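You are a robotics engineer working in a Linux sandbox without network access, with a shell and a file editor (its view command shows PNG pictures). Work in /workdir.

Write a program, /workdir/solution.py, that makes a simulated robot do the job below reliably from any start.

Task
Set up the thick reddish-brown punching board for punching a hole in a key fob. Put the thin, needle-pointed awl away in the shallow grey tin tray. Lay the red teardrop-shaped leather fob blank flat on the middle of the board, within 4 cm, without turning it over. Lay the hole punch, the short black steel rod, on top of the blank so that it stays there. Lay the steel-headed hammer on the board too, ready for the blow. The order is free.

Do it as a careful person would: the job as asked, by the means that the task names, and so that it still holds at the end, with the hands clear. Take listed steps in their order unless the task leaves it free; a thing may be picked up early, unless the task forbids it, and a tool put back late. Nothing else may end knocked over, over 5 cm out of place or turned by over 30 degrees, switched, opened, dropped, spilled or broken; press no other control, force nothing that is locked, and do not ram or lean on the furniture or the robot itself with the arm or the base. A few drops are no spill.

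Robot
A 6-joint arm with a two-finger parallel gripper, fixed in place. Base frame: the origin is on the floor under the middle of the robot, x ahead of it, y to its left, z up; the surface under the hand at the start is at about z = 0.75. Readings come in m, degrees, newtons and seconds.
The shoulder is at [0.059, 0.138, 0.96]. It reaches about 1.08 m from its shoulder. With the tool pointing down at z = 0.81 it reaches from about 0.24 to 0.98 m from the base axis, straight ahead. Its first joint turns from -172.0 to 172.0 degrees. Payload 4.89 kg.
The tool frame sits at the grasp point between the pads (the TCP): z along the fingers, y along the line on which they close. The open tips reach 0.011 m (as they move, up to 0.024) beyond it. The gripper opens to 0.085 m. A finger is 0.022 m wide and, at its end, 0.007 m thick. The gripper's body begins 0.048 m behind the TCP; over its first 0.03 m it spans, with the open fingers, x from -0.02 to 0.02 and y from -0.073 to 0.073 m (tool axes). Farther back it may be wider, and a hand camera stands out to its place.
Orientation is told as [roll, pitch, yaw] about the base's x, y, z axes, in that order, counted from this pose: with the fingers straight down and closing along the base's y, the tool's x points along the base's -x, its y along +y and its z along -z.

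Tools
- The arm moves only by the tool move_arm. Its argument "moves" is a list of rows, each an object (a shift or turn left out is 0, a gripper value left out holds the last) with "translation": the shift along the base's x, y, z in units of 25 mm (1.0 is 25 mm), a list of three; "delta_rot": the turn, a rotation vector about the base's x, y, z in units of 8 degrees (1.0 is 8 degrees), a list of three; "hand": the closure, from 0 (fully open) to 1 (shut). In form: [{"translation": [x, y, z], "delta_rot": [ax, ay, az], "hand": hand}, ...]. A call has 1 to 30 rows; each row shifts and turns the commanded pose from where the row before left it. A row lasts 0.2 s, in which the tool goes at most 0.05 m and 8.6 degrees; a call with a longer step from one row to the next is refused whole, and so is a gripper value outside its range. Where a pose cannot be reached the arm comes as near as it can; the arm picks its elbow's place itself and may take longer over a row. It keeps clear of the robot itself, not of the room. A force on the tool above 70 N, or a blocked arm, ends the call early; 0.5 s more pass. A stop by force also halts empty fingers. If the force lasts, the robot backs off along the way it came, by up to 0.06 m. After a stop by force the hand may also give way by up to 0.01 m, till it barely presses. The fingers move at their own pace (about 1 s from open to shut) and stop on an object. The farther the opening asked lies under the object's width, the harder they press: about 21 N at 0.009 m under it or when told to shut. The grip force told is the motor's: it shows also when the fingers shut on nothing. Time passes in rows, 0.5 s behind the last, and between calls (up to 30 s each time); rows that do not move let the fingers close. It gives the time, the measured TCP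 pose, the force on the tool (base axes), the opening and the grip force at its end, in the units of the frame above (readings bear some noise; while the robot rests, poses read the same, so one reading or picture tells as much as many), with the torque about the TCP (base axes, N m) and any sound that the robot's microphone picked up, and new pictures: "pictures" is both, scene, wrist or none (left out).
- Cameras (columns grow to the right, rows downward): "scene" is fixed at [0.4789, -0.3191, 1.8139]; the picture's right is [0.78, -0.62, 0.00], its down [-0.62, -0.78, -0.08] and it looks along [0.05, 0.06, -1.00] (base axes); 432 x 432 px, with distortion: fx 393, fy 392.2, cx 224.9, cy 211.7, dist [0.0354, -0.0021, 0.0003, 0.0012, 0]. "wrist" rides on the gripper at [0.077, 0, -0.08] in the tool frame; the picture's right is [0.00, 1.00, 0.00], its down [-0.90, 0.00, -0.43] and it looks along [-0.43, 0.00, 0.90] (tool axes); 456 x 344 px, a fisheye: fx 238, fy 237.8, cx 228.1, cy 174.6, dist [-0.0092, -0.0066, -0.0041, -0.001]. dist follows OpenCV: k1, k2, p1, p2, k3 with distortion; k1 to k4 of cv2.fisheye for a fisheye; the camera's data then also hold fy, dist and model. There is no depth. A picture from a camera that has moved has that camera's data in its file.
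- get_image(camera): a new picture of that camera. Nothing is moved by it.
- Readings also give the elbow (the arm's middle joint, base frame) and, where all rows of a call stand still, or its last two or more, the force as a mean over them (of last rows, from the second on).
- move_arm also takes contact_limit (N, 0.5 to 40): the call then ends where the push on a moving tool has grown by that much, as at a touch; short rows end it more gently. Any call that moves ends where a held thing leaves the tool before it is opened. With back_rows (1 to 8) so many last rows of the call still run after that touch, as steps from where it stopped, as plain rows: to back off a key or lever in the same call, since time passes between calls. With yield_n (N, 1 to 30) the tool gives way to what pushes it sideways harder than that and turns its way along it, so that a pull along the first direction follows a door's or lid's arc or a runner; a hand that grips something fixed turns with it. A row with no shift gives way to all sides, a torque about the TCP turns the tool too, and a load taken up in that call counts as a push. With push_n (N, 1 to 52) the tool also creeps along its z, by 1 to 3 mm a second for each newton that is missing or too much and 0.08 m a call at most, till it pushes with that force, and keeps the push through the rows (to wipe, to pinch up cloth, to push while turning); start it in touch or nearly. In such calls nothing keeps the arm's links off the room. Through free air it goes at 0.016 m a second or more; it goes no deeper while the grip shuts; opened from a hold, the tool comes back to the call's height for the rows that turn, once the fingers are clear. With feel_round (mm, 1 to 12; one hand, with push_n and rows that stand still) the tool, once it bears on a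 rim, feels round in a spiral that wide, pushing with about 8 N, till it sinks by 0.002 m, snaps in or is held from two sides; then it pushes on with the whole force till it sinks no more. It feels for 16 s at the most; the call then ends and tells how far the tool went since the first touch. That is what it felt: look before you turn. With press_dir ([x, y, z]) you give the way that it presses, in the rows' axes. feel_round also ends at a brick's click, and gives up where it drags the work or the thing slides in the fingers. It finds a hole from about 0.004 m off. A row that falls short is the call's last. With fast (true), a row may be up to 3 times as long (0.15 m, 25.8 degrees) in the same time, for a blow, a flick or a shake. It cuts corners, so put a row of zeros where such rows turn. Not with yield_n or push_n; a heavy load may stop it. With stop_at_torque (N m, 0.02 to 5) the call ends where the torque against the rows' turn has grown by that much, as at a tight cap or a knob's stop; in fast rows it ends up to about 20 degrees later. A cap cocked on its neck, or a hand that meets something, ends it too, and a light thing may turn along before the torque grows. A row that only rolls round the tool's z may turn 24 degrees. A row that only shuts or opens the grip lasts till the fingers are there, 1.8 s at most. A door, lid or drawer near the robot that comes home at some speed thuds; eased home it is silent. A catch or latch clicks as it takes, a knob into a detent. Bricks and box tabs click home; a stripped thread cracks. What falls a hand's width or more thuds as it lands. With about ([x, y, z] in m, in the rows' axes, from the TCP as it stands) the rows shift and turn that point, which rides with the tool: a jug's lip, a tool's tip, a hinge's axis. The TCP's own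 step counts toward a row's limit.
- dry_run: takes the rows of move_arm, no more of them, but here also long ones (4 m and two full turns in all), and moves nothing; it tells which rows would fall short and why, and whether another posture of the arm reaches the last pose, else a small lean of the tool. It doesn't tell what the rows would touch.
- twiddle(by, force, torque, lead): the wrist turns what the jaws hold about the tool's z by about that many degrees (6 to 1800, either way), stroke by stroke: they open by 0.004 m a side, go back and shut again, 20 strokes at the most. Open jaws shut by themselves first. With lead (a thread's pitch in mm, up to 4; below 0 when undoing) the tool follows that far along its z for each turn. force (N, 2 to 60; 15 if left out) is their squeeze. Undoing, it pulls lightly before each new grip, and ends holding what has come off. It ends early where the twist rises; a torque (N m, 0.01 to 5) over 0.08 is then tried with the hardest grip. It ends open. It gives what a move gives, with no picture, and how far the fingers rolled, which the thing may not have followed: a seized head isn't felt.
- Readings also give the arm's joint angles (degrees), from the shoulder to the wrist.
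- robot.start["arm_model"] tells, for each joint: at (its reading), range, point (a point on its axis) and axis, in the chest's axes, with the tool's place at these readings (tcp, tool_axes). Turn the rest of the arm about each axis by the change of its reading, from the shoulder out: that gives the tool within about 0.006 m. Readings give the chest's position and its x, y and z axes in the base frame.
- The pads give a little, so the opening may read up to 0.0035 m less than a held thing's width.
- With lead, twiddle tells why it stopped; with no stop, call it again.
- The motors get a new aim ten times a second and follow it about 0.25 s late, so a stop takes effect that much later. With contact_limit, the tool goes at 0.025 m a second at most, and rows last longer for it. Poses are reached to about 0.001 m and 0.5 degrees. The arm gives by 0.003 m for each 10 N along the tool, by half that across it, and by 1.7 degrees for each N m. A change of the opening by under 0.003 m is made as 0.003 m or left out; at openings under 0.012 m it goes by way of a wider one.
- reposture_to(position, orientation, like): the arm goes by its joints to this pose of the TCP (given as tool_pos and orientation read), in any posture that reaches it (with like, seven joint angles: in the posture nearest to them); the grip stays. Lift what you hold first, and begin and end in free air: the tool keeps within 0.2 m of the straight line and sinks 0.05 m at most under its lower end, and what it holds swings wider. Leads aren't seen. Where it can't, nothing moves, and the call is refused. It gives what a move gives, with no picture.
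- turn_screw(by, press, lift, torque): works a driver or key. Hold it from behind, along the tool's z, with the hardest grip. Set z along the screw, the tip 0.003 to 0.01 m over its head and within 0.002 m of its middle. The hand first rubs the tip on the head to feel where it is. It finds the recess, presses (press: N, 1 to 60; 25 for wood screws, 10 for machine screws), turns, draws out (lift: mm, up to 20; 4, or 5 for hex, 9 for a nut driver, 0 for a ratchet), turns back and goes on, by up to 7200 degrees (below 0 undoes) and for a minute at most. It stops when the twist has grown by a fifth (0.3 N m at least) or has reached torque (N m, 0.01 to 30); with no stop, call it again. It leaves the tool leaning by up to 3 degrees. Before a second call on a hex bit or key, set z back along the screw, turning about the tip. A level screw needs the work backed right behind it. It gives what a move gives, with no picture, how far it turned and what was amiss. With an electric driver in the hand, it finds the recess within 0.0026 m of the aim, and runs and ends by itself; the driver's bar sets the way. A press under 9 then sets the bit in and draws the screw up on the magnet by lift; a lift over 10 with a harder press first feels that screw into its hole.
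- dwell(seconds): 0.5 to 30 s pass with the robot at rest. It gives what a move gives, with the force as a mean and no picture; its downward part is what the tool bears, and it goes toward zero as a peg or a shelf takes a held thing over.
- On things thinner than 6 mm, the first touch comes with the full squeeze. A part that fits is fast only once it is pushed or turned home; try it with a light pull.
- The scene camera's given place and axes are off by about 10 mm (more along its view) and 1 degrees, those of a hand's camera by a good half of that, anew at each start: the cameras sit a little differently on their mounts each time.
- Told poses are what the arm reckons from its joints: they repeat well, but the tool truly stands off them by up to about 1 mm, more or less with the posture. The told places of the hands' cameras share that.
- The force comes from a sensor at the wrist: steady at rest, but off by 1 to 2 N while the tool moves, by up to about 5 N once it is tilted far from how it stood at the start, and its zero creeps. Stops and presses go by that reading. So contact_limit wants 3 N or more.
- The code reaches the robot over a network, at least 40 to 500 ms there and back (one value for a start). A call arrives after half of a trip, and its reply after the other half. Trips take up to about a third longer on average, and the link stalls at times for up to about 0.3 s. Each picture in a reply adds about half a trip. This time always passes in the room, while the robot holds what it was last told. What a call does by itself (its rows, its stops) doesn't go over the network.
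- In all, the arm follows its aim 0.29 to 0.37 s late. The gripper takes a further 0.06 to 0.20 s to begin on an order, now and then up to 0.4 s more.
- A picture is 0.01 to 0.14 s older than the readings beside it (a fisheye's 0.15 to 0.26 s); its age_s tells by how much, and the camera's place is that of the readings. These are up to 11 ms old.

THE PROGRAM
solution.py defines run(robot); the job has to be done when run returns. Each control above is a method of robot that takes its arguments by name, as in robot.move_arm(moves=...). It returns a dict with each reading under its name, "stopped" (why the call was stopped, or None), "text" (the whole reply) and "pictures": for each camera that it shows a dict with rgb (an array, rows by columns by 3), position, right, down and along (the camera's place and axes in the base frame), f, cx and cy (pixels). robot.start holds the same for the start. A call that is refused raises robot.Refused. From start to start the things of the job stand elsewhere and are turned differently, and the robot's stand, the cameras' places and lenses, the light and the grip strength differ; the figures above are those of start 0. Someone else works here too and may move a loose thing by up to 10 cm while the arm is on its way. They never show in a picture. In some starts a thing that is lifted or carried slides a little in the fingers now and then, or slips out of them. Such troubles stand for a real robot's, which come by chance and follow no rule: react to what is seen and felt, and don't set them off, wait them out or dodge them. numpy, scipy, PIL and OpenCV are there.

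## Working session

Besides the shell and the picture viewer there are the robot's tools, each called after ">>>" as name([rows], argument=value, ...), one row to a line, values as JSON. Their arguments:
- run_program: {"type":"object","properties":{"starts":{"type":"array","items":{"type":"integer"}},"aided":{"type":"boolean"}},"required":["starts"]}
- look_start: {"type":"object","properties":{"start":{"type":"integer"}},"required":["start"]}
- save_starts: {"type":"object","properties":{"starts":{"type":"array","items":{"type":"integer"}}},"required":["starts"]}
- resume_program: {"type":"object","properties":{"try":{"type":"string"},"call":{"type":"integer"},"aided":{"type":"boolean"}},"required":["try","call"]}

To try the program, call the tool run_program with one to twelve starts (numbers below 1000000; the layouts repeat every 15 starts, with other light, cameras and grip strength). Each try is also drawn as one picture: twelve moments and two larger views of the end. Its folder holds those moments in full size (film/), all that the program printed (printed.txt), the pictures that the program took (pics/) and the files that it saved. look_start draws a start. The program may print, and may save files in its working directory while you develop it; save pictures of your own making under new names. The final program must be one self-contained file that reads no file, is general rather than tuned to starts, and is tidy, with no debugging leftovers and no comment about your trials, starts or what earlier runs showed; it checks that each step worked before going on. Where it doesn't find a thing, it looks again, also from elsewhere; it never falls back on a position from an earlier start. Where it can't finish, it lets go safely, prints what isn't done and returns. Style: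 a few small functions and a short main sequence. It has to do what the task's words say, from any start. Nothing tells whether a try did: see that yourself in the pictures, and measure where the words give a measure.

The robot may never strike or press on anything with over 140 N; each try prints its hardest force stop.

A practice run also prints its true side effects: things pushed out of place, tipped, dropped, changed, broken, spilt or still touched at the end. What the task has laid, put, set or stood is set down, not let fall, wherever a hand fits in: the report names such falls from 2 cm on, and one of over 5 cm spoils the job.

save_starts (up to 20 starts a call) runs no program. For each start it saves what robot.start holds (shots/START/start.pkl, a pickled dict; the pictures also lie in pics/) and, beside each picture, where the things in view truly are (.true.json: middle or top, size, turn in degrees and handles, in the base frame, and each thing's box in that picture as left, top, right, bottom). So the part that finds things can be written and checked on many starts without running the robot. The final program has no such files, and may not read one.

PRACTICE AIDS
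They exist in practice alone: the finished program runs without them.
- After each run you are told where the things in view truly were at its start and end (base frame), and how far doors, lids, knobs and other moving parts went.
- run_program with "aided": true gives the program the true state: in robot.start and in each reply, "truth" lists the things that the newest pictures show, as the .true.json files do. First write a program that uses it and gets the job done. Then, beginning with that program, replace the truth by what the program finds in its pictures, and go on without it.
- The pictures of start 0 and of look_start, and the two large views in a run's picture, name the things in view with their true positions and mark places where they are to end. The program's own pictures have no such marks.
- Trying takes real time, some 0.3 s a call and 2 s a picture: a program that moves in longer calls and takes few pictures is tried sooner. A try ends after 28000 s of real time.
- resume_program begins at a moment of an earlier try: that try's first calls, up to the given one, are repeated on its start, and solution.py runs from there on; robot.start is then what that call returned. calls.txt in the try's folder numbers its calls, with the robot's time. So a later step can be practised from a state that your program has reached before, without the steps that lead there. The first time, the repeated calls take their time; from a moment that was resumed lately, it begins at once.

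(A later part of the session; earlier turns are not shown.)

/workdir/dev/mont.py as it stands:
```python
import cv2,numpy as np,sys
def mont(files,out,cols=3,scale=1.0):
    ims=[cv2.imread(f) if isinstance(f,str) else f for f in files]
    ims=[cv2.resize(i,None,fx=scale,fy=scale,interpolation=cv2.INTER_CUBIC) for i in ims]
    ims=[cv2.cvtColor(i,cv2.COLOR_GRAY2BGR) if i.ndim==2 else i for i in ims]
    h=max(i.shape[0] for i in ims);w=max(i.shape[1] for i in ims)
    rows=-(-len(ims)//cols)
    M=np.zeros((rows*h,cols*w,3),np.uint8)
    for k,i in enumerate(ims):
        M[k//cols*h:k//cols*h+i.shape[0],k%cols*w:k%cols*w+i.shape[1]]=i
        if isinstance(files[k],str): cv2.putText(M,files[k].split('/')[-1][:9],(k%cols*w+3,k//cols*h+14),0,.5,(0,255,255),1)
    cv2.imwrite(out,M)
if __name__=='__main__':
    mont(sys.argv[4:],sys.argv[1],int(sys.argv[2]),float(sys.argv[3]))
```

```bash
cd /workdir && ls && ls dev && cat -n dev/sol.py
```

```text
dev
pics
runs
shots
solution.py
start0
aided_v1.py
c_005_start15.pkl
c_005_start24.pkl
c_005_start26.pkl
c_006_start18.pkl
c_006_start20.pkl
c_006_start28.pkl
cache.py
collect.py
data.py
ev.py
ev2.py
ev3.py
geo.py
hooks.py
m0.png
m1.png
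m2.png
m2.py
m3.png
mont.py
rod.py
show.py
sol.py
stats.py
t1.py
t10.py
t11.py
t2.py
t3.py
t4.py
t5.py
t6.py
t7.py
t8.py
t9.py
tab.py
v.png
v_awl.png
v_blank.png
v_board.png
v_hammer.png
v_punch.png
v_tray.png
vis.py
     1	"""Sets up the punching board: awl into the tray; blank, punch and hammer onto the board.
     2	
     3	Things are found by matching their outlines in top views made from the camera pictures.
     4	Each one is taken and set down by touch, then looked at, and laid again if it is not in place.
     5	"""
     6	from collections import namedtuple
     7	from itertools import product
     8	
     9	import cv2
    10	import numpy as np
    11	from scipy.optimize import least_squares
    12	from scipy.spatial.transform import Rotation
    13	
    14	BENCH = 0.75
    15	BOARD_TOP = BENCH + 0.026
    16	BOARD_HALF = np.array([0.133, 0.113])
    17	BOARD_TINT = (0.3, 0.1, 0.06)  # against a picture's middle colour
    18	FULLY_OPEN = 0.085
    19	TRIES = 10
    20	
    21	# Where a thing lies: its middle (x, y), its heading in degrees and the height of what it lies on.
    22	Place = namedtuple("Place", "at heading floor")
    23	
    24	# outline: clockwise, in mm; height: of that outline above the floor; pixel: scale of its top view;
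    25	# sure: least score of a sighting; tint: its colour against the board's; edges: share of plain
    26	# edges in the score; grip: where along it to take it; width: there; slack: leeway along and
    27	# across at its goal; period: the turn after which it lies as well as before.
    28	Thing = namedtuple("Thing", "name outline height pixel sure tint edges grip width slack period",
    29	                   defaults=((0, 0, 0), 1, 0, 0, None, 180))
    30	
    31	
    32	def mirrored(half):
    33	    return tuple(half + [(a, -b) for a, b in half[::-1] if b])
    34	
    35	
    36	BOARD = Thing("board", ((-132, 102), (123, 112), (133, -113), (-133, -112)), 0, 0.003, 0.2)
    37	TRAY = Thing("tray", mirrored([(-86, 66), (86, 66)]), 0.014, 0.002, 0.45)
    38	AWL = Thing("awl", mirrored([(-46, 2.6), (46, 2.6)]), 0.003, 0.001, 0.27,
    39	            tint=(-0.4, 0.085, 0.045), edges=0, width=0.006, slack=(0.014, 0.012))
    40	BLANK = Thing("blank", mirrored([(-45, 0), (-44, 5.5), (-40, 12), (-32, 18), (-22, 21.5), (-12, 22.3),
    41	                                 (0, 21.5), (15, 18.4), (30, 12.7), (41, 6), (45, 0)]), 0.0035, 0.0015, 0.35,
    42	              tint=(-0.43, 0.6, -0.06), edges=0.25, grip=-0.012, width=0.044, slack=(0.02, 0.014))
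    43	PUNCH = Thing("punch", mirrored([(-48, 8.5), (-43, 8.5), (-43, 6), (15, 5.5), (47, 2.8)]), 0.006, 0.00125, 0.3,
    44	              tint=(-0.82, -0.01, -0.11), edges=0.25, grip=-0.005, width=0.012, slack=(0.018, 0.011), period=360)
    45	HAMMER = Thing("hammer", ((-129, 8), (-120, 13.5), (-104, 13), (-104, 9.5), (97, 10), (80, 45), (87, 62),
    46	                          (115, 22), (125, 0), (123, -64), (131, -84), (97, -82), (104, -60), (102, -10),
    47	                          (-104, -9.5), (-104, -13), (-120, -13.5), (-129, -8)), 0.015, 0.002, 0.4,
    48	               grip=0.06, width=0.018, slack=(0.016, 0.018), period=360)
    49	
    50	
    51	def unit(angle):
    52	    return np.array([np.cos(np.radians(angle)), np.sin(np.radians(angle))])
    53	
    54	
    55	def wrap(angle, period=360):
    56	    return (angle + period / 2) % period - period / 2
    57	
    58	
    59	def bearing(at):
    60	    return np.degrees(np.arctan2(at[1], at[0]))
    61	
    62	
    63	def axes(heading):
    64	    """Rows: the directions along a heading and to its left."""
    65	    return np.array([unit(heading), unit(heading + 90)])
    66	
    67	
    68	def offset(points, place):
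    69	    """How far points lie from a place, along it and to its left."""
    70	    return (points - place.at) @ axes(place.heading).T
    71	
    72	
    73	def beside(place, along, left, turn=0, rise=0):
    74	    """The place that lies so far along and to the left of another, turned and raised against it."""
    75	    return Place(place.at + [along, left] @ axes(place.heading), place.heading + turn, place.floor + rise)
    76	
    77	
    78	def lies_at(thing, place, goal, slack):
    79	    length = np.abs(thing.outline)[:, 0].max() / 1000
    80	    ends = offset(place.at + np.outer([-length, length], unit(place.heading)), goal)
    81	    return abs(ends[:, 0].mean()) < slack[0] and abs(ends[:, 1]).max() < slack[1]
    82	
    83	
    84	class Unfinished(Exception):
    85	    """A step cannot be done."""
    86	
    87	
    88	# ---------------------------------------------------------------- seeing
    89	
    90	def camera_pose(picture, error):
    91	    frame = np.array([picture["right"], picture["down"], picture["along"]]).T
    92	    return picture["position"] + frame @ error[:3], frame @ Rotation.from_rotvec(error[3:]).as_matrix()
    93	
    94	
    95	def top_view(picture, error, centre, half, z, pixel):
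    96	    """The level z from straight above: log brightness and two log colour ratios, which of its
    97	    pixels the picture shows, and where they lie."""
    98	    steps = np.arange(-round(half / pixel), round(half / pixel) + 1) * pixel
    99	    grid = np.dstack(np.meshgrid(steps, steps, indexing="ij")) + centre
   100	    origin, frame = camera_pose(picture, error)
   101	    x, y, depth = np.moveaxis((np.insert(grid, 2, z, axis=2) - origin) @ frame, 2, 0)
   102	    k, r = picture["dist"], np.hypot(x, y) + 1e-9
   103	    fisheye = picture["model"] == "fisheye"
   104	    angle = np.arctan2(r, depth) if fisheye else r / depth
   105	    scale = angle / r * np.polyval([k[3], k[2], k[1], k[0], 1] if fisheye else [k[4], k[1], k[0], 1], angle ** 2)
   106	    u, v = picture["f"] * x * scale, picture["fy"] * y * scale
   107	    column, row = np.float32(u + picture["cx"]), np.float32(v + picture["cy"])
   108	    rgb = np.float32(picture["rgb"])
   109	    shown = (column > 2) & (row > 2) & (column < rgb.shape[1] - 3) & (row < rgb.shape[0] - 3)
   110	    if fisheye:
   111	        shown &= (np.hypot(u, v) < 232) & ((v < 38) | (abs(u) < 54))  # the lens's rim and the open fingers
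   112	    rgb = cv2.GaussianBlur(rgb, (0, 0), 0.45 * pixel * picture["f"] / (origin[2] - z))
   113	    red, green, blue = np.moveaxis(np.log(cv2.remap(rgb, column, row, cv2.INTER_CUBIC).clip(0) + 12), 2, 0)
   114	    return np.dstack([(red + green + blue) / 3, red - green, green - blue]), shown, grid
   115	
   116	
   117	def mount_error(pictures, centre):
   118	    """The shift and turn of the wrist camera that make its views of the board's speckles agree."""
   119	    def rays(picture, points):
   120	        origin, frame = camera_pose(picture, np.zeros(6))
   121	        return (np.insert(points, 2, BOARD_TOP, axis=1) - origin) @ frame
   122	
   123	    def landing(picture, beams, error):
   124	        origin, frame = camera_pose(picture, error)
   125	        beams = beams @ frame.T
   126	        return (origin + beams * (BOARD_TOP - origin[2]) / beams[:, 2:])[:, :2]
   127	
   128	    def misfit(error):
   129	        return np.ravel([landing(pictures[1], first, error) - landing(p, beams, error) for p, beams in others])
   130	
   131	    views = [top_view(p, np.zeros(6), centre, 0.13, BOARD_TOP, 0.001)[0][..., 0] for p in pictures]
   132	    views = [cv2.GaussianBlur(v, (0, 0), 1) - cv2.GaussianBlur(v, (0, 0), 6) for v in views]
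   133	    spots = np.array(list(product(range(60, 201, 14), repeat=2)))
   134	    first, others = rays(pictures[1], centre + (spots - 130) / 1000), []
   135	    for picture, view in zip(pictures[::2], views[::2]):
   136	        moved = [cv2.minMaxLoc(cv2.matchTemplate(view[i - 50:i + 51, j - 50:j + 51],
   137	                                                 views[1][i - 16:i + 17, j - 16:j + 17],
   138	                                                 cv2.TM_CCOEFF_NORMED))[3][::-1] for i, j in spots]
   139	        others.append((picture, rays(picture, centre + (spots + moved - 34 - 130) / 1000)))
   140	    error = np.zeros(6)
   141	    for scale in (0.003, 0.0007):
   142	        error = least_squares(misfit, error, bounds=(-0.04, 0.04), loss="cauchy", f_scale=scale).x
   143	    return error
   144	
   145	
   146	def unlikeness(view, colour):
   147	    return np.float32(np.linalg.norm((cv2.GaussianBlur(view, (0, 0), 0.8) - colour) * [0.05, 1, 1], axis=2))
   148	
   149	
   150	def border_maps(thing, view, shown, unlike):
   151	    """For every 15 degrees: how much each pixel looks like a border of the thing that faces that way."""
   152	    def shifted(image, step):
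   153	        return cv2.warpAffine(image, np.float32([[1, 0, -step[1]], [0, 1, -step[0]]]), image.shape)
   154	
   155	    gx, gy = np.gradient(cv2.GaussianBlur(view, (0, 0), 0.8) * np.float32([1, 2.5, 1.25]), axis=(0, 1))
   156	    edge = ((gx + 1j * gy) ** 2).sum(2) / ((gx ** 2 + gy ** 2).sum(2) + 0.025 ** 2)
   157	    unlike = unlike.clip(0, max(0.2, thing.tint[1]))
   158	    shown = cv2.erode(np.uint8(shown), np.ones((7, 7))) > 0
   159	    for angle in range(0, 360, 15):
   160	        inside, outside = shifted(unlike, -2.2 * unit(angle)), shifted(unlike, 2.8 * unit(angle))
   161	        likeness = (thing.edges * (edge * np.exp(-2j * np.radians(angle))).real
   162	                    + (1 - thing.edges) * (outside - inside) / (outside + inside + 0.02))
   163	        yield np.float32(np.where(shown, likeness, thing.sure / 2))
   164	
   165	
   166	def outline_scores(thing, maps):
   167	    """For each pixel, the best score of the thing's outline about it (of its worse side) and that heading."""
   168	    corners = np.array(thing.outline) / 1000 / thing.pixel
   169	    points, facing = [], []
   170	    for corner, side in zip(corners, np.roll(corners, -1, 0) - corners):
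   171	        count = max(1, round(np.hypot(*side) / 2.5))
   172	        points += [corner + side * (i + 0.5) / count for i in range(count)]
   173	        facing += [np.degrees(np.arctan2(side[1], side[0])) + 90] * count
   174	    points, rim = np.array(points), int(np.hypot(*corners.T).max()) + 1
   175	    left = np.int_(points[:, 1] > 0)
   176	    size = len(maps[0]) - 2 * rim
   177	    best, headings = np.full((2, size, size), -1, np.float32)
   178	    for heading in range(0, 360, 2):
   179	        sums = np.zeros((2, size, size), np.float32)
   180	        for (i, j), angle, side in zip(np.int_(np.rint(points @ axes(heading))) + rim, facing, left):
   181	            sums[side] += maps[round((angle + heading) / 15) % 24][i:i + size, j:j + size]
   182	        score = np.minimum(*sums / np.float32(np.bincount(left))[:, None, None])
   183	        headings[score > best] = heading
   184	        best = np.maximum(best, score)
   185	    return np.pad(best, rim), np.pad(headings, rim)
   186	
   187	
   188	class Eyes:
   189	    """Finds things in pictures. What it knows of the board tells it heights and colours."""
   190	
   191	    def __init__(self):
   192	        self.board = None
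   193	        self.board_colour = np.zeros(3)
   194	        self.error = np.zeros(6)
   195	
   196	    def on_board(self, points, margin=0):
   197	        return (abs(offset(points, self.board)) < BOARD_HALF + margin).all(-1)
   198	
   199	    def note_colour(self, picture, centre, half):
   200	        view, shown, _ = top_view(picture, self.error, centre, half, BOARD_TOP, 0.003)
   201	        self.board_colour = np.median(view[shown], axis=0)
   202	
   203	    def sight(self, thing, picture, centre, reach):
   204	        """The score and place of the best sighting of a thing within reach of a point."""
   205	        best = (0, None)
   206	        half = reach + np.hypot(*np.transpose(thing.outline)).max() / 1000
   207	        for floor in (BOARD_TOP,) if thing is BOARD else (BENCH, BOARD_TOP):
   208	            view, shown, grid = top_view(picture, self.error, centre, half, floor + thing.height, thing.pixel)
   209	            possible = np.linalg.norm(grid - centre, axis=2) < reach
   210	            if thing is not BOARD:
   211	                possible &= self.on_board(grid, 0.01) if floor == BOARD_TOP else ~self.on_board(grid, -0.01)
   212	            if possible.any():
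   213	                unlike = unlikeness(view, self.board_colour + thing.tint)
   214	                scores, headings = outline_scores(thing, list(border_maps(thing, view, shown, unlike)))
   215	                if thing is BOARD:
   216	                    scores *= cv2.blur(np.where(shown, 1 - unlike / 0.1, 0.5).clip(0), (60, 60))
   217	                top = np.unravel_index((scores * possible).argmax(), scores.shape)
   218	                if scores[top] > best[0]:
   219	                    best = (scores[top], Place(grid[top], float(headings[top]), floor))
   220	        return best
   221	
   222	
   223	# ---------------------------------------------------------------- moving
   224	
   225	def finger_reach(width):
   226	    """How far the fingertips stand out beyond the TCP at an opening."""
   227	    return np.interp(width, [0.017, 0.034, 0.042, 0.059, 0.085], [0.0239, 0.0228, 0.0217, 0.0186, 0.0104])
   228	
   229	
   230	def lean_for(point):
   231	    """The least outward lean of the tool, as a rotation vector, with which the arm reaches a point."""
   232	    out = point[:2] - [0.06, 0]
   233	    radius = np.sqrt(max(out @ out - 0.136 ** 2, 0))
   234	    for lean in np.arange(0, 40, 0.5):
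   235	        cos, sin = unit(lean)
   236	        if np.hypot(radius - 0.1 * cos - 0.242 * sin, point[2] - 0.96 + 0.242 * cos - 0.1 * sin) < 0.8:
   237	            break
   238	    return lean * np.append(unit(bearing(out) - bearing((radius, 0.136)) - 90), 0)
   239	
   240	
   241	class Arm:
   242	    """Straight moves with the fingers down. Each move tells whether it ran to its end."""
   243	
   244	    def __init__(self, robot):
   245	        self.robot, self.closure = robot, 0.0
   246	        self.note(robot.start)
   247	
   248	    def note(self, reading):
   249	        self.reading, self.width = reading, reading["gripper_width"]
   250	        self.at, self.z = np.array(reading["tool_pos"][:2]), reading["tool_pos"][2]
   251	        wound = reading["joint angles"][0] - reading["joint angles"][-1]
   252	        self.yaw = wound + wrap(reading["orientation"][2] - wound)
   253	
   254	    def send(self, rows, **options):
   255	        for first in range(0, len(rows), 30):
   256	            moves = [dict(row, hand=self.closure) for row in rows[first:first + 30]]
   257	            self.note(self.robot.move_arm(moves=moves, **options))
   258	            if self.reading["stopped"]:
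   259	                return False
   260	        return True
   261	
   262	    def go(self, at, z, yaw=None, step=0.04, **options):
   263	        def turn(share):
   264	            return (Rotation.from_rotvec(lean + share * leaning, degrees=True)
   265	                    * Rotation.from_euler("z", self.yaw + share * turning, degrees=True))
   266	
   267	        shift, turning = np.append(at - self.at, z - self.z), 0 if yaw is None else yaw - self.yaw
   268	        lean = Rotation.from_euler("xyz", self.reading["orientation"], degrees=True)
   269	        lean = (lean * Rotation.from_euler("z", -self.yaw, degrees=True)).as_rotvec(degrees=True)
   270	        leaning = lean_for(np.append(at, z)) - lean
   271	        count = int(max(np.linalg.norm(shift) / step, (abs(turning) + np.linalg.norm(leaning)) / 7)) + 1
   272	        return self.send([{"translation": list(shift / count / 0.025),
   273	                           "delta_rot": list((turn((i + 1) / count) * turn(i / count).inv()).as_rotvec(degrees=True) / 8)}
   274	                          for i in range(count)], **options)
   275	
   276	    def touch_down(self, lowest, force=3):
   277	        """Sinks till something is felt, with the fingertips at `lowest` at the most."""
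   278	        self.go(self.at, lowest + finger_reach(self.width), step=0.003, contact_limit=force)
   279	        return self.z - finger_reach(self.width)
   280	
   281	    def grip(self, width):
   282	        if self.closure != 1 - width / FULLY_OPEN:
   283	            self.closure = 1 - width / FULLY_OPEN
   284	            self.send([{}])
   285	
   286	    def holds(self, thing):
   287	        return abs(self.width - thing.width) < 0.005
   288	
   289	    def withdraw(self):
   290	        """Lets go, rises clear and opens wide."""
   291	        self.grip(min(self.width + 0.012, FULLY_OPEN))
   292	        self.go(self.at, max(self.z, BOARD_TOP + 0.09), step=0.02)
   293	        self.grip(FULLY_OPEN)
   294	
   295	    def picture(self, at, z, yaw, camera="wrist"):
   296	        self.go(at, z, yaw)
   297	        self.send([{}] * 2, pictures=camera)
   298	        return self.reading["pictures"][camera]
   299	
   300	
   301	def wrist_yaws(thing, place, goal, yaw_now):
   302	    """The tool's yaws for taking a thing and for laying it that keep the wrist farthest from its stops."""
   303	    def strain(yaws):
   304	        wound = np.subtract(yaws, [bearing(place.at) - 12, bearing(goal.at) - 12])
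   305	        return abs(wound).max() + 0.05 * abs(yaws[0] - yaw_now)
   306	
   307	    return min(((place.heading + a, goal.heading + b) for a, b in product(range(-720, 541, 180), repeat=2)
   308	                if (a - b) % thing.period == 0), key=strain)
   309	
   310	
   311	# ---------------------------------------------------------------- the job
   312	
   313	class Job:
   314	    def __init__(self, robot):
   315	        self.arm, self.eyes = Arm(robot), Eyes()
   316	        self.overview = []
   317	        self.places = {}
   318	        self.first_places = {}
   319	        self.dropped = set()
   320	
   321	    def find_board(self):
   322	        """Finds the board, and on it the wrist camera's colours and mounting error."""
   323	        arm, eyes = self.arm, self.eyes
   324	        for stand in (arm.at, (0.4, -0.4), (0.4, 0.3)):
   325	            scene = arm.picture(stand, max(arm.z, BENCH + 0.25), 0, "scene")
   326	            eyes.note_colour(scene, scene["position"][:2], 0.6)
   327	            eyes.board_colour += BOARD_TINT
   328	            _, guess = eyes.sight(BOARD, scene, np.array([0.65, 0]), 0.7)
   329	            above = arm.picture(guess.at, BOARD_TOP + 0.24, 0)
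   330	            eyes.note_colour(above, guess.at, 0.06)
   331	            score, board = eyes.sight(BOARD, above, guess.at, 0.12)
   332	            if score > BOARD.sure:
   333	                pictures = [arm.picture(board.at + (0, yaw / 4000), BOARD_TOP + 0.16, yaw) for yaw in (80, 0, -80)]
   334	                eyes.error = mount_error(pictures, board.at)
   335	                eyes.note_colour(pictures[1], board.at, 0.08)
   336	                _, board = eyes.sight(BOARD, above, board.at, 0.04)
   337	                crosswise = bearing(board.at) + 90
   338	                eyes.board = board._replace(heading=crosswise + wrap(board.heading - crosswise, 180))
   339	                return
   340	        raise Unfinished("the board is not to be seen")
   341	
   342	    def survey(self, ahead):
   343	        stands = [beside(self.eyes.board, 0, left).at for left in (0.02, 0.2)]
   344	        stands += [np.array([ahead, y]) for y in (0.05, -0.2, -0.45, -0.7)]
   345	        self.overview = [(at, self.arm.picture(at, BENCH + 0.27, 0)) for at in stands]
   346	
   347	    def guesses(self, thing):
   348	        """Where to look: where it was last, then the likeliest spots in the overview and in new ones."""
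   349	        if thing in self.places:
   350	            yield self.places[thing]
   351	        for ahead in (None, 0.5, 0.58):
   352	            if ahead:
   353	                self.survey(ahead)
   354	            sightings = [self.eyes.sight(thing, picture, at, 0.2) for at, picture in self.overview]
   355	            for score, place in sorted(sightings, key=lambda sighting: -sighting[0])[:3]:
   356	                if score > 0.7 * thing.sure:
   357	                    yield place
   358	
   359	    def look(self, thing, at, z, yaw):
   360	        score, place = self.eyes.sight(thing, self.arm.picture(at, z, yaw), at, 0.14)
   361	        if score > thing.sure:
   362	            self.places[thing] = place
   363	            return place
   364	        return None
   365	
   366	    def find(self, thing):
   367	        for guess in self.guesses(thing):
   368	            for yaw in (0, -90):
   369	                place = self.look(thing, guess.at, guess.floor + 0.19, yaw)
   370	                if place:
   371	                    return place
   372	        raise Unfinished(f"the {thing.name} is not to be seen")
   373	
   374	    def line_up(self, thing, place, goal):
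   375	        """Brings the open hand close over a thing. Gives where it lies as seen from there, or None."""
   376	        for _ in range(4):
   377	            yaw, _ = wrist_yaws(thing, place, goal, self.arm.yaw)
   378	            seen = self.look(thing, beside(place, thing.grip, 0).at, place.floor + 0.08, yaw)
   379	            if seen is None or lies_at(thing, seen, place, (0.02, 0.012)):
   380	                return seen
   381	            place = seen
   382	        return None
   383	
   384	    def take(self, thing, at, floor, yaw):
   385	        """Feels for the surface with a fingertip on either side of a thing and shuts there.
   386	        For a thin thing the tips stay in touch with the surface, or they would climb over it."""
   387	        arm = self.arm
   388	        arm.grip(thing.width + 0.014)
   389	        arm.go(at, floor + 0.06, yaw)
   390	        surface = arm.touch_down(BENCH - 0.005)
   391	        arm.go(at, surface + finger_reach(thing.width) + (0.0006 if thing.height > 0.005 else -0.0007))
   392	        arm.grip(max(thing.width - 0.012, 0))
   393	        return arm.holds(thing)
   394	
   395	    def clear_of_tray(self, place):
   396	        return TRAY not in self.places or (abs(offset(place.at, self.places[TRAY])) > (0.14, 0.12)).any()
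   397	
   398	    def shove(self, thing, place):
   399	        """Pushes a thing that lies awkwardly toward open ground with the shut fingertips."""
   400	        arm, board = self.arm, self.eyes.board
   401	        target = board if self.eyes.on_board(place.at, -0.02) else beside(board, 0, 0.35)
   402	        way = bearing(target.at - place.at)
   403	        behind = 0.016 + (np.array(thing.outline) @ unit(place.heading - way + 180) / 1000).max()
   404	        arm.grip(0)
   405	        arm.go(place.at - behind * unit(way), BOARD_TOP + 0.07, wrap(way + 30, 180) - 30)
   406	        arm.touch_down(BENCH - 0.005)
   407	        arm.go(arm.at + 0.06 * unit(way), arm.z, step=0.003, push_n=2)
   408	        arm.withdraw()
   409	
   410	    def route(self, thing, end, yaw):
   411	        """Stops on the way. The board is entered and left clear of its corners, small things lengthwise."""
   412	        board, start = self.eyes.board, self.arm.at
   413	        lane, crossing = 0.095, yaw
   414	        if thing is not HAMMER:
   415	            midway = (self.arm.yaw + yaw) / 2
   416	            lane, crossing = 0, midway + wrap(board.heading + 90 - midway, 180)
   417	        inside, outside = [(beside(board, lane, left).at, crossing) for left in (0.05, 0.22)]
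   418	        far = [offset(at, board)[1] > 0.2 or abs(offset(at, board)[0]) > 0.2 for at in (start, end)]
   419	        gate = [] if far[0] == far[1] else [outside, inside] if far[0] else [inside, outside]
   420	        return [(start, None)] + gate + [(end, yaw)]
   421	
   422	    def bring(self, thing, end, yaw, floor):
   423	        """Carries the held thing low and sets it down by touch. Tells whether it stayed in the hand till then."""
   424	        arm = self.arm
   425	        z = BOARD_TOP + (0.042 if HAMMER in self.first_places else 0.021) + finger_reach(thing.width)
   426	        arm.go(arm.at, arm.z + 0.008, step=0.004, contact_limit=20)
   427	        arrived = all(arm.go(at, z, turn, step=0.025) and arm.holds(thing) for at, turn in self.route(thing, end, yaw))
   428	        if not arm.holds(thing):
   429	            return False
   430	        surface = arm.touch_down(BENCH - 0.005, 8 if thing is HAMMER else 3)
   431	        return arrived and arm.holds(thing) and surface < floor + 0.012
   432	
   433	    def move(self, thing, place, goal, misses=0):
   434	        """One try at taking a thing to a goal. Tells whether the fingers got hold of it."""
   435	        arm = self.arm
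   436	        place = self.line_up(thing, place, goal)
   437	        if place is None:
   438	            return False
   439	        taking, laying = wrist_yaws(thing, place, goal, arm.yaw)
   440	        along = thing.grip + (0, 0, 0.015, -0.015)[misses % 4] * (thing is not BLANK)
   441	        held = self.take(thing, beside(place, along, 0).at, place.floor, taking)
   442	        if held:
   443	            self.first_places.setdefault(thing, place)
   444	            self.dropped.add(thing)
   445	            heading = place.heading + laying - taking
   446	            if self.bring(thing, goal.at + along * unit(heading), laying, goal.floor):
   447	                self.dropped.remove(thing)
   448	            self.places[thing] = place._replace(at=arm.at - along * unit(heading))
   449	        arm.withdraw()
   450	        return held
   451	
   452	    def goal(self, thing):
   453	        if thing is AWL:
   454	            return beside(self.find(TRAY), 0, 0, turn=35)
   455	        if thing is PUNCH:
   456	            return beside(self.find(BLANK), 0.01, 0, rise=BLANK.height)
   457	        return beside(self.eyes.board, 0, -0.008) if thing is BLANK else beside(self.eyes.board, -0.005, 0.053, turn=2)
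   458	
   459	    def lay(self, thing):
   460	        """Works at a thing till it is seen in its place, set down by the hand. Tells whether it needed that."""
   461	        misses = 0
   462	        for attempt in range(TRIES):
   463	            goal = self.goal(thing)
   464	            place = self.find(thing)
   465	            if thing not in self.dropped and lies_at(thing, place, goal, thing.slack):
   466	                return attempt > 0
   467	            if thing is BLANK and PUNCH in self.first_places and self.eyes.on_board(self.find(PUNCH).at):
   468	                self.move(PUNCH, self.places[PUNCH], self.first_places[PUNCH])
   469	            elif misses % 3 == 2 and thing is not HAMMER and self.clear_of_tray(place):
   470	                self.shove(thing, place)
   471	                misses += 1
   472	            else:
   473	                misses = 0 if self.move(thing, place, goal, misses) else misses + 1
   474	        raise Unfinished(f"the {thing.name} could not be laid in its place")
   475	
   476	    def lay_all(self):
   477	        """Goes through the steps till a whole round finds nothing to move. Gives what is left undone."""
   478	        for _ in range(4):
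   479	            moved, undone = False, []
   480	            for thing in (AWL, BLANK, PUNCH, HAMMER):
   481	                try:
   482	                    moved |= self.lay(thing)
   483	                except Unfinished as reason:
   484	                    undone.append(f"{thing.name}: {reason}")
   485	            if not moved:
   486	                return undone
   487	        return undone + ["the things did not stay in their places"]
   488	
   489	    def stand_back(self):
   490	        if self.arm.reading["grip_force"] > 5 and self.arm.width > 0.002:
   491	            self.arm.touch_down(BENCH - 0.005)
   492	        self.arm.withdraw()
   493	        self.arm.go(self.arm.at, BENCH + 0.25)
   494	        self.arm.go((0.55, -0.1), BENCH + 0.27, 0)
   495	
   496	
   497	def run(robot):
   498	    job = Job(robot)
   499	    try:
   500	        job.find_board()
   501	        undone = job.lay_all()
   502	    except (Unfinished, robot.Refused) as reason:
   503	        undone = [f"the set-up as a whole: {reason}"]
   504	    job.stand_back()
   505	    print("Not done: " + "; ".join(undone) if undone else "Done: all four things are in their places.")
```

```bash
cd /workdir && cat dev/hooks.py && cat dev/stats.py && cat dev/show.py && ls runs
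```

```text
# ======== development hooks ========
import pickle, time
LOG = open('log.txt', 'w'); DATA = []; TR = {}; STATS = []
NAMES = {'scratch awl': 'awl', 'key fob blank': 'blank', 'hole punch': 'punch', 'cobbler hammer': 'hammer', 'tin tray': 'tray', 'punching board': 'board'}
def log(*a): print(*a, file=LOG, flush=True)
def truth_of(d):
    o = {}
    for t in d.get('truth', []):
        n = NAMES.get(t['name'])
        if n is None or (n == 'tray' and 'top' not in t): continue
        c = np.array(t.get('centre', t.get('top'))); y = t['yaw']
        if n == 'hammer': c[:2] += .010 * unit(y - 90); y += 180
        if n in ('awl', 'punch', 'tray'): y += 90
        o[n] = (c, y, t.get('tilt', 0))
    return o
_send, _sight, _run = Arm.send, Eyes.sight, run
def send(self, rows, **o):
    r = _send(self, rows, **o); L = self.reading
    log('   ', L['clock'], len(rows), o or '', L['tool_pos'], L['orientation'], 'F', L['contact_force'], 'w', L['gripper_width'], (L['stopped'] or '')[:70], L.get('heard') or '')
    for p in (L.get('pictures') or {}).values(): p['truth'] = truth_of(L); p['clock'] = L['clock']
    return r
def sight(self, thing, picture, centre, reach):
    s, p = _sight(self, thing, picture, centre, reach)
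    t = picture.get('truth', {}).get(thing.name); e = ''
    if t and p:
        d = offset(t[0][:2], p) * 1000; e = f'err {d[0]:.0f} {d[1]:.1f} ang {wrap(p.heading - t[1]):.0f} z {t[0][2]}'
    log('SIGHT', picture.get('clock'), thing.name, f'reach {reach} score {s:.2f}', p and (np.round(p.at, 3).tolist(), p.heading, p.floor), e)
    DATA.append(dict(name=thing.name, picture=picture, centre=centre, reach=reach, score=s, place=p and tuple(p), error=self.error, colour=self.board_colour.copy(), board=self.board and tuple(self.board)))
    return s, p
def traced(name):
    f = getattr(Job, name)
    def g(self, *a, **k):
        log('>>', name, getattr(a[0], 'name', '') if a else ''); r = f(self, *a, **k); log('<<', name, r)
        if name in ('take', 'bring') and not r or name == 'shove': STATS.append(f"{name}:{getattr(a[0], 'name', '')}@{self.arm.reading['clock']:.0f}")
        if name == 'survey': STATS.append('survey')
        return r
    setattr(Job, name, g)
Arm.send, Eyes.sight = send, sight
for n in ('lay', 'take', 'bring', 'shove', 'survey'): traced(n)
def run(robot):
    try: _run(robot)
    finally:
        pickle.dump(DATA, open('data.pkl', 'wb')); print(' '.join(STATS))
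import sys,re,glob,numpy as np,collections
R=collections.defaultdict(list)
for pat in sys.argv[1:]:
  for f in sorted(glob.glob(f'runs/{pat}*/log.txt')):
    for l in open(f):
        m=re.match(r'SIGHT (\S+) (\w+) reach (\S+) score (\S+) .*err (\S+) (\S+) ang (\S+)',l)
        if m:
            t,n,reach,s,a,b,g=m.groups(); a,b,g,s=map(float,(a,b,g,s))
            if n=='awl': a=abs(a)-14
            R[n,reach,np.hypot(a,b)<40].append((s,abs(a),abs(b),abs((g+90)%180-90),f.split('/')[1][9:]+':'+t))
for k in sorted(R):
    v=R[k]; A=np.array([x[:4] for x in v])
    if k[2]: print(k[:2],len(v),'true score',np.round(np.percentile(A[:,0],[0,10,50]),2),min(v)[4],'along',A[:,1].max(),v[A[:,1].argmax()][4],'across',A[:,2].max(),v[A[:,2].argmax()][4],'ang',A[:,3].max())
    else: print(k[:2],len(v),'   FALSE',np.round(np.percentile(A[:,0],[50,90,100]),2),max(v)[4])
"""show.py run idx|clock... : overlays of logged sightings"""
import sys,pickle;sys.path.insert(0,'dev')
import numpy as np,cv2,sol as S
from mont import mont
def draw(d,size=330,half=None):
    th=getattr(S,d['name'].upper()); p=S.Place(*d['place'])
    half=half or max(.09,np.abs(th.outline).max()/1000*1.3); px=2*half/size
    v,shown,g=S.top_view(d['picture'],d['error'],p.at,half,p.floor+th.height,px)
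    l,rg,gb=np.moveaxis(v,2,0); G=l-(rg-gb)/3
    o=((np.exp(np.dstack([G-gb,G,G+rg]))-12).clip(0,255)*(.5+.5*shown[...,None])).astype('u1').copy()
    q=np.array(th.outline)/1000@S.axes(p.heading)/px+len(o)//2
    cv2.polylines(o,[np.rint(q[:,::-1]*8).astype('i4')],True,(0,255,0),1,cv2.LINE_AA,3)
    cv2.putText(o,f"{d['picture'].get('clock')} {d['name']} {d['score']:.2f}",(2,14),0,.5,(0,255,255),1)
    return o
if __name__=='__main__':
    ims=[]
    for a in sys.argv[1:]:
        r,*ts=a.split(':'); D=pickle.load(open(f'runs/{r}/data.pkl','rb'))
        ims+=[draw(d) for d in D if d['reach']<.19 and (str(d['picture'].get('clock')) in ts or d['name'] in ts)]
    mont(ims,'dev/v.png',min(4,len(ims)),1)
002_start2
003_start2
004_start0
004_start1
004_start3
004_start4
004_start5
004_start6
004_start7
004_start8
005_start15
005_start17
005_start24
005_start26
006_start18
006_start20
006_start22
006_start28
007_start16
007_start22
008_start16
009_start16
010_start16
010_start20
013_start16
013_start19
013_start21
013_start23
013_start25
013_start27
013_start29
013_start41
```

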